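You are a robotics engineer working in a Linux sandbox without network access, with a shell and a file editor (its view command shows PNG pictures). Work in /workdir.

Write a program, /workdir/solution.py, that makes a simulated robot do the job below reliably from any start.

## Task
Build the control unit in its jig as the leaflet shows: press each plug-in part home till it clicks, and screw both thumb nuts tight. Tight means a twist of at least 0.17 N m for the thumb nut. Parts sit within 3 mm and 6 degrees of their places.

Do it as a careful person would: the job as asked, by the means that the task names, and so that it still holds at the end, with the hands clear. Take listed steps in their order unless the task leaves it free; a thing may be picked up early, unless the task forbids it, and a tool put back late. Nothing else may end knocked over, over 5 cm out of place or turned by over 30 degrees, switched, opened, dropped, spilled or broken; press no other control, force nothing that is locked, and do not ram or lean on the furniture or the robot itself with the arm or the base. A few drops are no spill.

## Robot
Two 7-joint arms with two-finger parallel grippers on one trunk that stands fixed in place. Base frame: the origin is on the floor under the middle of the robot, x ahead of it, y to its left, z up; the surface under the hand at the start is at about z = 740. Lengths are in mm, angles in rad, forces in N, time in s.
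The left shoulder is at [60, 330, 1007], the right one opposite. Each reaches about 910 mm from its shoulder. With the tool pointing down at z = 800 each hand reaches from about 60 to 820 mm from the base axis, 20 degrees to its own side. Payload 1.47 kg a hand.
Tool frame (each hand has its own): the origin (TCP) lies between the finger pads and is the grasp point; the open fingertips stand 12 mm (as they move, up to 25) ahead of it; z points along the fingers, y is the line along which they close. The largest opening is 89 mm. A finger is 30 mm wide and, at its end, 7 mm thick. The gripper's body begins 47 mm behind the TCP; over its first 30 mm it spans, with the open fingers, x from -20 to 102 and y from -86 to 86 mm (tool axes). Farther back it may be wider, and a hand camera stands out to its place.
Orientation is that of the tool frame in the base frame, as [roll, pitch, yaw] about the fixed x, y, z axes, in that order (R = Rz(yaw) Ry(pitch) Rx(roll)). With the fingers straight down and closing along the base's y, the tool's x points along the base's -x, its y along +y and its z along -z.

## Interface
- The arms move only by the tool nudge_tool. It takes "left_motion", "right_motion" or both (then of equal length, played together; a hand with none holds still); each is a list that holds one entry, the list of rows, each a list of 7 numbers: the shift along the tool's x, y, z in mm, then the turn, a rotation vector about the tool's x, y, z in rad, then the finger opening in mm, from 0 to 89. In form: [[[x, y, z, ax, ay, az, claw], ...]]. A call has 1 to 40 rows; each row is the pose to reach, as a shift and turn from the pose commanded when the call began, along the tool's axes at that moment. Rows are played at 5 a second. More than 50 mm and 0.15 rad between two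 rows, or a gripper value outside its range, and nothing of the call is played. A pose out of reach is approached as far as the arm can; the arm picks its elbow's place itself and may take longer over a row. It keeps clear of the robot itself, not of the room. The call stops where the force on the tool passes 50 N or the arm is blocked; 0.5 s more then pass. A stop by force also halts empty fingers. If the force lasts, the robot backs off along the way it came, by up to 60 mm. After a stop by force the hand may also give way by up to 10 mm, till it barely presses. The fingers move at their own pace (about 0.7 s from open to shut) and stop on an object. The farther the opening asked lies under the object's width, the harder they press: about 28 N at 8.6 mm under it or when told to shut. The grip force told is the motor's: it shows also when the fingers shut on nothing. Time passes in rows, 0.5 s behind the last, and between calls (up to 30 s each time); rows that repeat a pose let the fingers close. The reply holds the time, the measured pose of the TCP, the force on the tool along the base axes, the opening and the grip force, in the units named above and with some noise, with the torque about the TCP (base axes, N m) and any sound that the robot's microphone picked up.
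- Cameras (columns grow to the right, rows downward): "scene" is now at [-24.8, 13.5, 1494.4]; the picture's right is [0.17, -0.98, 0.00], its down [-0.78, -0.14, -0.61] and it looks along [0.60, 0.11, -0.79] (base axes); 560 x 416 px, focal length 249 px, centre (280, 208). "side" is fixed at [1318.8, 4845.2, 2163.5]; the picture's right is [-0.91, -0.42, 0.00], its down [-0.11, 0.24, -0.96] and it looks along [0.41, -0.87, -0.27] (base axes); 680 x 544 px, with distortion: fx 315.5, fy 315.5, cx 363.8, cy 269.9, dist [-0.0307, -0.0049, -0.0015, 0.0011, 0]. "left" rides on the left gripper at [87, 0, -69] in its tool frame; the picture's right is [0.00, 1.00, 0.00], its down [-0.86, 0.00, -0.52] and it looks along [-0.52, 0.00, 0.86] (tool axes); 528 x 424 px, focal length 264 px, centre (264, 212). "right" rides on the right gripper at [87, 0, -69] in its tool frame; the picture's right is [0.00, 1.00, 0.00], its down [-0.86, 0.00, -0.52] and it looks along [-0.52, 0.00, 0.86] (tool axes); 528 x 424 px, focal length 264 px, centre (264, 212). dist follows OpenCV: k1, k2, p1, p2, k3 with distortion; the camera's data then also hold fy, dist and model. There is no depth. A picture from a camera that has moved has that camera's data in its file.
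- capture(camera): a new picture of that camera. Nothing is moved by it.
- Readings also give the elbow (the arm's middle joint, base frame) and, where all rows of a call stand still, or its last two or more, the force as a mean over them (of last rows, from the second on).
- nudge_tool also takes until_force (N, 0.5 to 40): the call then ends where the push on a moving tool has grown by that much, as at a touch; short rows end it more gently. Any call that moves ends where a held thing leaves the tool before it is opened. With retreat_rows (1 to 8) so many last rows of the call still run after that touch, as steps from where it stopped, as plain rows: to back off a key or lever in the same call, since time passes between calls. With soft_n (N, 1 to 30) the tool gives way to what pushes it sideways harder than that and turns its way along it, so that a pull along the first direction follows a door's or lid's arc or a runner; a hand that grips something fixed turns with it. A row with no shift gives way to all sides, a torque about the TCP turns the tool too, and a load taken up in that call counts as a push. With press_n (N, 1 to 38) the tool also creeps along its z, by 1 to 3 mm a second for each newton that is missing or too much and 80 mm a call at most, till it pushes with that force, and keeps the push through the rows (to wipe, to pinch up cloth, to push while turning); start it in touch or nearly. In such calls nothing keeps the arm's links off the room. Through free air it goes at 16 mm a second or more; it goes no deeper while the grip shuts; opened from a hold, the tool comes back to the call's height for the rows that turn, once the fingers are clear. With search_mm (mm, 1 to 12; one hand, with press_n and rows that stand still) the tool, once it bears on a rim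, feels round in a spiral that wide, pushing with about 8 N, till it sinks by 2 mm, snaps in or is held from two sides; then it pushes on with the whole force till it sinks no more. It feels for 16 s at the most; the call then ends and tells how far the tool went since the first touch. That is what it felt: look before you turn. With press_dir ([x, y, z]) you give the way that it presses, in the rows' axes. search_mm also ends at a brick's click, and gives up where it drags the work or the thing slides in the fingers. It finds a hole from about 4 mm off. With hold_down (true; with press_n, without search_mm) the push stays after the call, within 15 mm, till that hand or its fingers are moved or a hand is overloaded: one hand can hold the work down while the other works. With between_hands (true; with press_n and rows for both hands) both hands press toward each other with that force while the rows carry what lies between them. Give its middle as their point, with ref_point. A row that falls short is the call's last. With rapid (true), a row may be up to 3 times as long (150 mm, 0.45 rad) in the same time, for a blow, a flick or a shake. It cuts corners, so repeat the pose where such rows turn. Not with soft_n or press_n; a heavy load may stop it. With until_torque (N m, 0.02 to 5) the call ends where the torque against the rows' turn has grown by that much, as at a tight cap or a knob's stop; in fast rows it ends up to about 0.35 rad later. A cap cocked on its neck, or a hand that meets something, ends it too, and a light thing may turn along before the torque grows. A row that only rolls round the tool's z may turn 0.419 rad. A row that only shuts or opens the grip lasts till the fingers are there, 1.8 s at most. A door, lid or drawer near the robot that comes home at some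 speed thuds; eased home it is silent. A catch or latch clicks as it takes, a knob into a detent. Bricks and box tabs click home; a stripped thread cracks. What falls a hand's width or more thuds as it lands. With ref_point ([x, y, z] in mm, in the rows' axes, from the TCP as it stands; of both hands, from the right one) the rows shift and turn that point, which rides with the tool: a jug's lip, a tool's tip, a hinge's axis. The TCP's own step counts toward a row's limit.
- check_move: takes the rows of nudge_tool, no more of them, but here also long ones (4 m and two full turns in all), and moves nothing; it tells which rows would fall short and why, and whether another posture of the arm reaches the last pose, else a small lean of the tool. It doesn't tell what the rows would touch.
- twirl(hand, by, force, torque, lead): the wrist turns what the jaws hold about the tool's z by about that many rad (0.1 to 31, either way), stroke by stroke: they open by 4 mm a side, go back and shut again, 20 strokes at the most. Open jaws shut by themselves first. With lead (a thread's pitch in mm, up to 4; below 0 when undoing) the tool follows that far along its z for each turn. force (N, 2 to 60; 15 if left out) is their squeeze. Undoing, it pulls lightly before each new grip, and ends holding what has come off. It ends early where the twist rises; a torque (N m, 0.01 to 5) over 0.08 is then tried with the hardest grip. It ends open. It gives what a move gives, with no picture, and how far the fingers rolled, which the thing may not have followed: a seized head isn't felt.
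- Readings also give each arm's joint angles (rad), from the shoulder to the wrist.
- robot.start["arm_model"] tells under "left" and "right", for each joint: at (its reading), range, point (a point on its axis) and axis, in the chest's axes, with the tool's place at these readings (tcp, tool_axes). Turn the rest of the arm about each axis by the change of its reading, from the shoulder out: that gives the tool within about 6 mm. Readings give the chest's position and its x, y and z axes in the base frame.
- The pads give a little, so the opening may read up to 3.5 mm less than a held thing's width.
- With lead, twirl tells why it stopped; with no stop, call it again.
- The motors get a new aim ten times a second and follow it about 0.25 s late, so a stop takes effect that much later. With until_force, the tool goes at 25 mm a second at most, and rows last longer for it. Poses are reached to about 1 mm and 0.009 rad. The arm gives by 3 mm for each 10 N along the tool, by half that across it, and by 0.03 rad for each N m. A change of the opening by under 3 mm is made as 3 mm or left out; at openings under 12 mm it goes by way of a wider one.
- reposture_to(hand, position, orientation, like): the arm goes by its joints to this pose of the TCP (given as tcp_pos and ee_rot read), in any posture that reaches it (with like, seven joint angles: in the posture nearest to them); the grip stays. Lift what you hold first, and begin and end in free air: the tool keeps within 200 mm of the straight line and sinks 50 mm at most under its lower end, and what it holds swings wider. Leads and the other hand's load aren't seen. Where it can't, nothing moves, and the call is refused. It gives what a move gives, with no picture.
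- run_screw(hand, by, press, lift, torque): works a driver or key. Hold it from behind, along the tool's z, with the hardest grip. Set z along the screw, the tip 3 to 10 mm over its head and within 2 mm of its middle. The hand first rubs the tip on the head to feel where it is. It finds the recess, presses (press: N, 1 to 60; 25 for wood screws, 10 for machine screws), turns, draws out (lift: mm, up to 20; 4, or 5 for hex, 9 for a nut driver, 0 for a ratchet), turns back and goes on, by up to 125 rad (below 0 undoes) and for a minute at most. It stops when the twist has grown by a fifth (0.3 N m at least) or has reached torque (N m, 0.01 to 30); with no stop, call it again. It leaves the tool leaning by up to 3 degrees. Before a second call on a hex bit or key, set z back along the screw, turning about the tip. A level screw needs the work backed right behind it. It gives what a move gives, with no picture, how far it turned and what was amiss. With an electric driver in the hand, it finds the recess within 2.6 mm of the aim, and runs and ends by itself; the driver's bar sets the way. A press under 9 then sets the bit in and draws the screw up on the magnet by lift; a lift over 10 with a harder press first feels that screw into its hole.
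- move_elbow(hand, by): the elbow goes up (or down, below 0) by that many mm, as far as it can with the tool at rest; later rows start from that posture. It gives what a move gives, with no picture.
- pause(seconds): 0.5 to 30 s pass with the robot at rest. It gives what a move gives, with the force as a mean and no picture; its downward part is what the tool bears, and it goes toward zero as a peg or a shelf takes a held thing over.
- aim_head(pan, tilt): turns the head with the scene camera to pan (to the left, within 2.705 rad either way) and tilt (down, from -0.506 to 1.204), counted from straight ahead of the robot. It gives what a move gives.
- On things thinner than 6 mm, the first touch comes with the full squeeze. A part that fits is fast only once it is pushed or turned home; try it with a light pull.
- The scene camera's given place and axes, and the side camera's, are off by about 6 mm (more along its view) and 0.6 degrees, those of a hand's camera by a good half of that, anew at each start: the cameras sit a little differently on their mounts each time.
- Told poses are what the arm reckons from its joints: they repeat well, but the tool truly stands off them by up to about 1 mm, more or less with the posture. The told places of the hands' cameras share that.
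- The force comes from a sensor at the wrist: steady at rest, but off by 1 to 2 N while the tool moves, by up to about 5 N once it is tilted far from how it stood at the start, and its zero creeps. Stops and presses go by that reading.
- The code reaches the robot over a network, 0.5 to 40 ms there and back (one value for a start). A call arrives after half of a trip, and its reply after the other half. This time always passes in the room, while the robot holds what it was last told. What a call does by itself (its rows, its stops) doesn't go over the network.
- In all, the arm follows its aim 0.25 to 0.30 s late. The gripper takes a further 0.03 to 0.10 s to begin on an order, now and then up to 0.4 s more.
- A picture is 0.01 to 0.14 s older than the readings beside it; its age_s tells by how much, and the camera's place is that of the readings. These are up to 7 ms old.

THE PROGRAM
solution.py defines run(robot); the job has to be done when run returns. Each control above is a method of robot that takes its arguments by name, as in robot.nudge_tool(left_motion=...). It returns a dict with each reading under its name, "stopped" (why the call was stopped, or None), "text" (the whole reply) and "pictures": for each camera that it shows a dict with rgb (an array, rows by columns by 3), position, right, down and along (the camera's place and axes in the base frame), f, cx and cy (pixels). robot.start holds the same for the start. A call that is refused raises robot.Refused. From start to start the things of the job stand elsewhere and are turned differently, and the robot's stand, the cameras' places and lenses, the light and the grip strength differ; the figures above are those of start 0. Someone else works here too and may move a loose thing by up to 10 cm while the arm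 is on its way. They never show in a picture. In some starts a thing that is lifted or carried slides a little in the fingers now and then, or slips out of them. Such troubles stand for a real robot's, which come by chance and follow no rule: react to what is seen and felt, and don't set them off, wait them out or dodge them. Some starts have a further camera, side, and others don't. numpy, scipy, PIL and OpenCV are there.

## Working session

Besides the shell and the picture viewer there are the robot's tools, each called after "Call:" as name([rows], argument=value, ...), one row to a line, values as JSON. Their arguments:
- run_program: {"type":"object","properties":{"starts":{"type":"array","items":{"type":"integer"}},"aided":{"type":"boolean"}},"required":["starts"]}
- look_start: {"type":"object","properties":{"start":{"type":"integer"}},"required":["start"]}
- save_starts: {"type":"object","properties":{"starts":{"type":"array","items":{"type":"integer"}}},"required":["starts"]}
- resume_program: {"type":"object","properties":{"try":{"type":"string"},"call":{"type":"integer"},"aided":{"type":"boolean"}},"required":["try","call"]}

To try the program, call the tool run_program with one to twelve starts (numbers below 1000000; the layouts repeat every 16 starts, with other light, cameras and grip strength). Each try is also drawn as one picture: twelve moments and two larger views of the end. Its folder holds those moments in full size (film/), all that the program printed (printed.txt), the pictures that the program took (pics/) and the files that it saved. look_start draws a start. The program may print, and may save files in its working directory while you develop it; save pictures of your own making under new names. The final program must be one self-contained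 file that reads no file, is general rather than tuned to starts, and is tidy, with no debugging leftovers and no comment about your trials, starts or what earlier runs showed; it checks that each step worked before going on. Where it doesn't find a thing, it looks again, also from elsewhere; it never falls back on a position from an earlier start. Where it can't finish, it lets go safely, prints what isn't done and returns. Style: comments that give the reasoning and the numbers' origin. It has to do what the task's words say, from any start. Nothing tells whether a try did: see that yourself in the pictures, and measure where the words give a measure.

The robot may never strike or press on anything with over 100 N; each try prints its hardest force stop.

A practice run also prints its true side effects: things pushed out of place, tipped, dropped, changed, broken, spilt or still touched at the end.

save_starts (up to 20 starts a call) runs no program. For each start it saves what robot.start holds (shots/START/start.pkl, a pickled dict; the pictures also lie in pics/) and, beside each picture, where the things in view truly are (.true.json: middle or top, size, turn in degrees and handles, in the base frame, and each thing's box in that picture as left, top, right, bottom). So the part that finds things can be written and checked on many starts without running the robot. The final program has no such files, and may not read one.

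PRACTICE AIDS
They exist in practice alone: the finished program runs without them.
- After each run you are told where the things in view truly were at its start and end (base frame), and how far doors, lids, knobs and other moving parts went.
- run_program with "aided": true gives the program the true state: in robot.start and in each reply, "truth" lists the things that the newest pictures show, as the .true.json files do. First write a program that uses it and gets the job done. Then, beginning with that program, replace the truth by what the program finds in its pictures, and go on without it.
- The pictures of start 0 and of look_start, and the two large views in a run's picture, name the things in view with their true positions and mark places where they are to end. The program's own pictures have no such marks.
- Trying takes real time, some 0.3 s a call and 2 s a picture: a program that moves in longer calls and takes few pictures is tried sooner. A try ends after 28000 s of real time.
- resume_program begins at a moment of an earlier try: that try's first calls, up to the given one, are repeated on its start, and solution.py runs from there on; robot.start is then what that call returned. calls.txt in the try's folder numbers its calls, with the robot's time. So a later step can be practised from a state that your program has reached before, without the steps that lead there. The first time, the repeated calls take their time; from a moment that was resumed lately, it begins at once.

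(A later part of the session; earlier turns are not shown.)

Call:
run_program(starts=[93,94,95,98,99,101,102,103,105,106], aided=true)

```text
start 93: the program ran to its end; ended at 2431 s after 1379 calls; force stops 0; side effects: none; picture: runs/022_start93/film.png
truly, at the start (base frame, mm): copper block middle [586.0, -154.0, 750.0], turned 82.0 degrees; power board middle [464.0, 514.0, 752.0], turned -115.0 degrees; unit cover middle [742.0, 492.0, 769.0], turned 6.0 degrees; white spacer middle [654.0, 112.0, 761.0], turned 91.0 degrees; white spacer middle [355.0, 247.0, 761.0], turned 119.0 degrees; black relay middle [522.0, 20.0, 760.0], turned 79.0 degrees; orange relay middle [745.0, -178.0, 754.0], turned 30.0 degrees; black relay middle [624.0, -55.0, 759.0], turned 0.0 degrees; black relay middle [370.0, 65.0, 754.0], turned -62.0 degrees; yellow fuse middle [681.0, -223.0, 742.0], turned -126.0 degrees; red fuse middle [698.0, 115.0, 742.0], turned 92.0 degrees; green fuse middle [336.0, 311.0, 742.0], turned 129.0 degrees; blue fuse middle [653.0, 154.0, 742.0], turned -164.0 degrees; bus link middle [425.0, -315.0, 746.0], turned 39.0 degrees; bus link middle [661.0, -157.0, 746.0], turned -103.0 degrees; logic module middle [477.0, -85.0, 750.0], turned -127.0 degrees
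truly, at the end (base frame, mm): unit cover middle [511.0, 200.0, 795.0], turned -90.0 degrees; thumb nut middle [515.0, 284.0, 813.0], turned 49.0 degrees; thumb nut middle [515.0, 116.0, 813.0], turned 103.0 degrees; unit case middle [504.0, 200.0, 781.0], turned -90.0 degrees
done 20

start 94: the program ran to its end; ended at 2232 s after 1260 calls; force stops 1, the hardest at 50 N; side effects: none; picture: runs/022_start94/film.png
truly, at the start (base frame, mm): copper block middle [514.0, -179.0, 744.0], turned -3.0 degrees; power board middle [460.0, 576.0, 752.0], turned -17.0 degrees; unit cover middle [735.0, 604.0, 769.0], turned -136.0 degrees; white spacer middle [684.0, 154.0, 761.0], turned 149.0 degrees; white spacer middle [670.0, 65.0, 761.0], turned 166.0 degrees; black relay middle [475.0, 20.0, 760.0], turned 69.0 degrees; orange relay middle [384.0, 88.0, 760.0], turned 165.0 degrees; black relay middle [655.0, 334.0, 754.0], turned 104.0 degrees; black relay middle [703.0, -107.0, 754.0], turned 104.0 degrees; yellow fuse middle [628.0, -91.0, 745.0], turned 0.0 degrees; red fuse middle [655.0, 262.0, 742.0], turned -80.0 degrees; green fuse middle [642.0, 216.0, 742.0], turned 162.0 degrees; blue fuse middle [363.0, 146.0, 742.0], turned -57.0 degrees; bus link middle [575.0, 0.0, 752.0], turned -179.0 degrees; bus link middle [594.0, -206.0, 746.0], turned -44.0 degrees; logic module middle [432.0, -39.0, 750.0], turned -160.0 degrees
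truly, at the end (base frame, mm): unit cover middle [511.0, 301.0, 795.0], turned -90.0 degrees; thumb nut middle [515.0, 384.0, 813.0], turned 78.0 degrees; thumb nut middle [515.0, 216.0, 813.0], turned 127.0 degrees; unit case middle [504.0, 300.0, 781.0], turned -90.0 degrees
done 20

start 95: the program ran to its end; ended at 2026 s after 1107 calls; force stops 0; side effects: none; picture: runs/022_start95/film.png
truly, at the start (base frame, mm): copper block middle [514.0, -205.0, 744.0], turned -55.0 degrees; power board middle [463.0, 554.0, 752.0], turned -80.0 degrees; unit cover middle [711.0, 662.0, 769.0], turned 124.0 degrees; white spacer middle [398.0, 50.0, 761.0], turned 128.0 degrees; white spacer middle [588.0, 124.0, 767.0], turned 2.0 degrees; black relay middle [416.0, 306.0, 754.0], turned -21.0 degrees; orange relay middle [685.0, 27.0, 754.0], turned -41.0 degrees; black relay middle [793.0, -24.0, 754.0], turned -132.0 degrees; black relay middle [394.0, -21.0, 754.0], turned -95.0 degrees; yellow fuse middle [650.0, -38.0, 748.0], turned -176.0 degrees; red fuse middle [714.0, 173.0, 742.0], turned -106.0 degrees; green fuse middle [504.0, 125.0, 748.0], turned 74.0 degrees; blue fuse middle [778.0, 33.0, 742.0], turned 163.0 degrees; bus link middle [726.0, 367.0, 746.0], turned 134.0 degrees; bus link middle [780.0, 198.0, 746.0], turned -27.0 degrees; logic module middle [694.0, -182.0, 744.0], turned 69.0 degrees
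truly, at the end (base frame, mm): power board middle [560.0, 299.0, 772.0], turned -90.0 degrees; unit cover middle [559.0, 299.0, 795.0], turned -90.0 degrees; thumb nut middle [565.0, 216.0, 813.0], turned -27.0 degrees; thumb nut middle [565.0, 384.0, 813.0], turned 6.0 degrees; unit case middle [554.0, 300.0, 781.0], turned -90.0 degrees
done 20

start 98: the program ran to its end; ended at 1732 s after 929 calls; force stops 0; side effects: none; picture: runs/022_start98/film.png
truly, at the start (base frame, mm): copper block middle [677.0, 54.0, 744.0], turned 7.0 degrees; power board middle [457.0, 603.0, 752.0], turned -120.0 degrees; unit cover middle [759.0, 534.0, 769.0], turned 111.0 degrees; white spacer middle [461.0, -155.0, 767.0], turned 106.0 degrees; white spacer middle [620.0, 175.0, 761.0], turned -100.0 degrees; black relay middle [663.0, 244.0, 754.0], turned 102.0 degrees; orange relay middle [482.0, -205.0, 760.0], turned -114.0 degrees; black relay middle [577.0, -112.0, 760.0], turned 118.0 degrees; black relay middle [793.0, -129.0, 754.0], turned -56.0 degrees; yellow fuse middle [391.0, 51.0, 742.0], turned 102.0 degrees; red fuse middle [326.0, -104.0, 742.0], turned 80.0 degrees; green fuse middle [710.0, -43.0, 742.0], turned -153.0 degrees; blue fuse middle [412.0, -109.0, 757.0], turned -90.0 degrees; bus link middle [368.0, 118.0, 746.0], turned -80.0 degrees; bus link middle [353.0, 170.0, 746.0], turned -106.0 degrees; logic module middle [595.0, 35.0, 749.0], turned -92.0 degrees
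truly, at the end (base frame, mm): unit cover middle [509.0, 199.0, 795.0], turned -90.0 degrees; thumb nut middle [515.0, 116.0, 813.0], turned -6.0 degrees; thumb nut middle [515.0, 284.0, 813.0], turned 174.0 degrees; unit case middle [504.0, 200.0, 781.0], turned -90.0 degrees
done 20

start 99: the program ran to its end; ended at 2094 s after 1147 calls; force stops 0; side effects: none; picture: runs/022_start99/film.png
truly, at the start (base frame, mm): copper block middle [697.0, 126.0, 744.0], turned -179.0 degrees; power board middle [399.0, 532.0, 752.0], turned 82.0 degrees; unit cover middle [618.0, 595.0, 769.0], turned 121.0 degrees; white spacer middle [613.0, 20.0, 767.0], turned 31.0 degrees; white spacer middle [599.0, -233.0, 761.0], turned -103.0 degrees; black relay middle [368.0, 224.0, 754.0], turned 152.0 degrees; orange relay middle [568.0, 97.0, 757.0], turned 72.0 degrees; black relay middle [695.0, 322.0, 754.0], turned 46.0 degrees; black relay middle [631.0, 333.0, 756.0], turned 3.0 degrees; yellow fuse middle [381.0, -113.0, 748.0], turned -175.0 degrees; red fuse middle [571.0, 45.0, 748.0], turned -63.0 degrees; green fuse middle [562.0, -23.0, 748.0], turned -40.0 degrees; blue fuse middle [368.0, 341.0, 742.0], turned 177.0 degrees; bus link middle [370.0, 169.0, 746.0], turned 129.0 degrees; bus link middle [343.0, 15.0, 746.0], turned 156.0 degrees; logic module middle [462.0, -278.0, 744.0], turned 140.0 degrees
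truly, at the end (base frame, mm): unit cover middle [510.0, 250.0, 795.0], turned -90.0 degrees; thumb nut middle [515.0, 166.0, 813.0], turned 88.0 degrees; thumb nut middle [515.0, 334.0, 813.0], turned 96.0 degrees; unit case middle [504.0, 250.0, 781.0], turned -90.0 degrees
done 20

start 101: the program ran to its end; ended at 1202 s after 767 calls; force stops 0; side effects: cu relay2 is still touched; picture: runs/022_start101/film.png
truly, at the start (base frame, mm): copper block middle [470.0, -140.0, 748.0], turned 84.0 degrees; power board middle [565.0, 540.0, 752.0], turned -78.0 degrees; unit cover middle [779.0, 522.0, 769.0], turned -4.0 degrees; white spacer middle [766.0, 95.0, 761.0], turned 12.0 degrees; white spacer middle [448.0, 150.0, 761.0], turned 5.0 degrees; black relay middle [732.0, 206.0, 754.0], turned -163.0 degrees; orange relay middle [576.0, -188.0, 758.0], turned -96.0 degrees; black relay middle [532.0, -190.0, 758.0], turned -92.0 degrees; black relay middle [740.0, -229.0, 754.0], turned 163.0 degrees; yellow fuse middle [811.0, -132.0, 742.0], turned -123.0 degrees; red fuse middle [444.0, 68.0, 742.0], turned 23.0 degrees; green fuse middle [804.0, -6.0, 742.0], turned -55.0 degrees; blue fuse middle [557.0, 94.0, 742.0], turned 39.0 degrees; bus link middle [829.0, -66.0, 746.0], turned -120.0 degrees; bus link middle [468.0, -234.0, 746.0], turned -154.0 degrees; logic module middle [450.0, 227.0, 744.0], turned 152.0 degrees
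truly, at the end (base frame, mm): power board middle [610.0, 251.0, 772.0], turned -90.0 degrees; unit cover middle [779.0, 522.0, 769.0], turned -4.0 degrees; white spacer middle [766.0, 95.0, 761.0], turned 12.0 degrees; white spacer middle [448.0, 150.0, 761.0], turned 5.0 degrees; black relay middle [583.0, -108.0, 760.0], turned -117.0 degrees; orange relay middle [577.0, -188.0, 758.0], turned -90.0 degrees; black relay middle [600.0, -60.0, 837.0], turned 180.0 degrees; black relay middle [573.0, -49.0, 760.0], turned -117.0 degrees; red fuse middle [444.0, 68.0, 742.0], turned 23.0 degrees; green fuse middle [804.0, -6.0, 742.0], turned -55.0 degrees; bus link middle [468.0, -234.0, 746.0], turned -154.0 degrees; logic module middle [612.0, 205.0, 780.0], turned 90.0 degrees; thumb nut middle [532.0, -86.0, 753.0], turned -82.0 degrees; thumb nut middle [656.0, -81.0, 753.0], turned -63.0 degrees; unit parts holder middle [600.0, -50.0, 748.0], turned -90.0 degrees; unit case middle [605.0, 250.0, 781.0], turned -90.0 degrees
ep.kind.name} couldn't be fitted")
<run_path>.Failure: the black relay couldn't be fitted
done 5

start 102: the program ran to its end; ended at 1901 s after 1085 calls; force stops 1, the hardest at 50 N; side effects: none; picture: runs/022_start102/film.png
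truly, at the start (base frame, mm): copper block middle [604.0, -146.0, 750.0], turned -4.0 degrees; power board middle [531.0, 513.0, 752.0], turned -92.0 degrees; unit cover middle [792.0, 471.0, 769.0], turned -79.0 degrees; white spacer middle [344.0, 159.0, 761.0], turned -161.0 degrees; white spacer middle [378.0, 211.0, 761.0], turned -91.0 degrees; black relay middle [487.0, -326.0, 754.0], turned 68.0 degrees; orange relay middle [352.0, -43.0, 754.0], turned -85.0 degrees; black relay middle [682.0, -94.0, 754.0], turned 48.0 degrees; black relay middle [690.0, 176.0, 754.0], turned 128.0 degrees; yellow fuse middle [488.0, -88.0, 748.0], turned 86.0 degrees; red fuse middle [622.0, 266.0, 742.0], turned -128.0 degrees; green fuse middle [344.0, 31.0, 742.0], turned 29.0 degrees; blue fuse middle [396.0, -95.0, 748.0], turned 24.0 degrees; bus link middle [591.0, -313.0, 746.0], turned -4.0 degrees; bus link middle [455.0, -275.0, 746.0], turned 75.0 degrees; logic module middle [381.0, -135.0, 750.0], turned 178.0 degrees
truly, at the end (base frame, mm): unit cover middle [511.0, 199.0, 795.0], turned -90.0 degrees; thumb nut middle [515.0, 116.0, 813.0], turned -177.0 degrees; thumb nut middle [515.0, 284.0, 813.0], turned 23.0 degrees; unit case middle [504.0, 200.0, 781.0], turned -90.0 degrees
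done 20

start 103: the program ran to its end; ended at 1770 s after 1130 calls; force stops 0; side effects: cu relay2 is still touched; picture: runs/022_start103/film.png
truly, at the start (base frame, mm): copper block middle [668.0, -248.0, 750.0], turned -55.0 degrees; power board middle [458.0, 490.0, 752.0], turned -96.0 degrees; unit cover middle [661.0, 482.0, 769.0], turned 180.0 degrees; white spacer middle [652.0, -195.0, 767.0], turned 140.0 degrees; white spacer middle [589.0, -144.0, 767.0], turned -104.0 degrees; black relay middle [385.0, -155.0, 754.0], turned 44.0 degrees; orange relay middle [538.0, -231.0, 760.0], turned -94.0 degrees; black relay middle [704.0, 52.0, 754.0], turned 164.0 degrees; black relay middle [726.0, -231.0, 754.0], turned 98.0 degrees; yellow fuse middle [490.0, -42.0, 748.0], turned 19.0 degrees; red fuse middle [410.0, 45.0, 742.0], turned 25.0 degrees; green fuse middle [398.0, -207.0, 742.0], turned 117.0 degrees; blue fuse middle [408.0, -40.0, 742.0], turned -137.0 degrees; bus link middle [521.0, -357.0, 746.0], turned 71.0 degrees; bus link middle [464.0, -237.0, 757.0], turned 116.0 degrees; logic module middle [642.0, -133.0, 750.0], turned -53.0 degrees
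truly, at the end (base frame, mm): power board middle [560.0, 150.0, 772.0], turned -90.0 degrees; unit cover middle [661.0, 482.0, 769.0], turned 180.0 degrees; white spacer middle [652.0, -195.0, 767.0], turned 141.0 degrees; white spacer middle [589.0, -143.0, 767.0], turned -104.0 degrees; black relay middle [428.0, 150.0, 754.0], turned -26.0 degrees; orange relay middle [538.0, -231.0, 760.0], turned -124.0 degrees; black relay middle [551.0, -161.0, 823.0], turned -90.0 degrees; black relay middle [429.0, 206.0, 754.0], turned -19.0 degrees; yellow fuse middle [490.0, -42.0, 748.0], turned 24.0 degrees; red fuse middle [410.0, 45.0, 742.0], turned 25.0 degrees; green fuse middle [398.0, -207.0, 742.0], turned 117.0 degrees; blue fuse middle [408.0, -40.0, 742.0], turned -137.0 degrees; bus link middle [521.0, -356.0, 746.0], turned 75.0 degrees; bus link middle [464.0, -237.0, 757.0], turned 116.0 degrees; logic module middle [562.0, 104.0, 780.0], turned 90.0 degrees; blue capacitor middle [562.0, 178.0, 778.0], turned -45.0 degrees
ep.kind.name} couldn't be fitted")
<run_path>.Failure: the black relay couldn't be fitted
done 5

start 105: the program ran to its end; ended at 1836 s after 1011 calls; force stops 0; side effects: none; picture: runs/022_start105/film.png
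truly, at the start (base frame, mm): copper block middle [758.0, 153.0, 744.0], turned -8.0 degrees; power board middle [514.0, 487.0, 752.0], turned -120.0 degrees; unit cover middle [775.0, 470.0, 769.0], turned 11.0 degrees; white spacer middle [395.0, -101.0, 761.0], turned 11.0 degrees; white spacer middle [400.0, 83.0, 761.0], turned 64.0 degrees; black relay middle [636.0, -76.0, 760.0], turned 0.0 degrees; orange relay middle [501.0, -170.0, 760.0], turned 156.0 degrees; black relay middle [625.0, -298.0, 754.0], turned 102.0 degrees; black relay middle [496.0, -287.0, 754.0], turned 116.0 degrees; yellow fuse middle [431.0, -61.0, 748.0], turned -178.0 degrees; red fuse middle [673.0, -11.0, 747.0], turned 0.0 degrees; green fuse middle [417.0, 224.0, 742.0], turned -14.0 degrees; blue fuse middle [502.0, -25.0, 748.0], turned -169.0 degrees; bus link middle [687.0, -67.0, 748.0], turned -44.0 degrees; bus link middle [717.0, -119.0, 746.0], turned -94.0 degrees; logic module middle [757.0, -39.0, 744.0], turned 60.0 degrees
truly, at the end (base frame, mm): power board middle [560.0, 199.0, 772.0], turned -90.0 degrees; unit cover middle [560.0, 198.0, 795.0], turned -89.0 degrees; thumb nut middle [565.0, 115.0, 813.0], turned -58.0 degrees; thumb nut middle [565.0, 283.0, 813.0], turned -29.0 degrees
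done 20

start 106: the program ran to its end; ended at 2143 s after 1204 calls; force stops 0; side effects: none; picture: runs/022_start106/film.png
truly, at the start (base frame, mm): copper block middle [688.0, -246.0, 750.0], turned -90.0 degrees; power board middle [544.0, 405.0, 752.0], turned -92.0 degrees; unit cover middle [762.0, 492.0, 769.0], turned 146.0 degrees; white spacer middle [535.0, -357.0, 761.0], turned 139.0 degrees; white spacer middle [493.0, -144.0, 767.0], turned -99.0 degrees; black relay middle [767.0, -288.0, 754.0], turned -133.0 degrees; orange relay middle [742.0, -121.0, 756.0], turned 0.0 degrees; black relay middle [657.0, -317.0, 754.0], turned -111.0 degrees; black relay middle [632.0, 3.0, 754.0], turned 113.0 degrees; yellow fuse middle [442.0, -312.0, 742.0], turned -93.0 degrees; red fuse middle [753.0, -229.0, 742.0], turned 157.0 degrees; green fuse middle [529.0, -72.0, 748.0], turned -51.0 degrees; blue fuse middle [465.0, 48.0, 742.0], turned -135.0 degrees; bus link middle [785.0, 110.0, 746.0], turned -106.0 degrees; bus link middle [564.0, -170.0, 752.0], turned 68.0 degrees; logic module middle [492.0, -15.0, 749.0], turned 43.0 degrees
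truly, at the end (base frame, mm): unit cover middle [610.0, 150.0, 795.0], turned -91.0 degrees; thumb nut middle [615.0, 66.0, 813.0], turned -11.0 degrees; thumb nut middle [615.0, 234.0, 813.0], turned -81.0 degrees
done 20
```

```bash
cd /workdir && dev/tq 022 | cut -c1-200 | head -120
```

```text
== 022_start101 
[242] capacitor: the capacitor is another way round than it seemed 
[308] black relay: the black relay is another way round than it seemed ++++++
[575] black relay: the black relay is no longer where it was +
[622] black relay: the black relay is another way round than it seemed ++++
== 022_start102 
[254] capacitor: the capacitor is another way round than it seemed 
[613] red fuse: the red fuse slipped out of the left hand 
[625] red fuse: left its limit 
[626] red fuse: it can't be fitted as it is held 
[641] red fuse: the red fuse is no longer where it was 
== 022_start103 
[334] black relay: the black relay is another way round than it seemed +++++++++++++
== 022_start105 
[928] thumb nut: the thumb nut is another way round than it seemed ++
== 022_start106 
[179] logic module: right held thing 
[473] black relay: right held thing 
[550] black relay: left held thing 
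[689] red fuse: right held thing 
[763] green fuse: the right hand didn't get the green fuse 
[1074] cover: left held thing +
== 022_start93 
[95] copper block: left held thing 
[156] logic module: the fingers met something on their way to the logic module +++
[241] logic module: left held thing 
[308] capacitor: the capacitor is another way round than it seemed +++
[387] capacitor: left held thing 
[449] capacitor: the capacitor is another way round than it seemed ++
[796] black relay: left held thing 
[1305] thumb nut: left held thing 
== 022_start94 
[76] copper block: left held thing 
[202] capacitor: right held thing 
[394] black relay: the black relay slipped out of the right hand 
[701] blue fuse: right held thing 
[731] blue fuse: left held thing 
[764] blue fuse: no contact took it 
[857] bus link: left held thing 
[905] bus link: it isn't home 
[919] bus link: the bus link is no longer where it was 
[1218] thumb nut: the thumb nut doesn't come free 
== 022_start95 
[173] capacitor: the capacitor is no longer where it was 
[190] capacitor: the capacitor is another way round than it seemed ++
== 022_start98 
== 022_start99 
[98] power board: the power board is no longer where it was 
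[188] capacitor: right held thing 
[543] black relay: left held thing 
[766] blue fuse: reposture_to was refused: it found no way there; nothing moved 
[999] spacer: it doesn't find its way in 
[1001] spacer: it can't be fitted as it is held 
[1043] cover: left held thing 
```

```bash
cd /workdir && wc -l src/*.py
```

```text
    10 src/00_head.py
   170 src/10_geom.py
   184 src/20_models.py
   221 src/30_vision.py
   355 src/35_find.py
   198 src/40_bench.py
   401 src/50_arm.py
   119 src/60_grasp.py
   579 src/70_job.py
  2237 total
```

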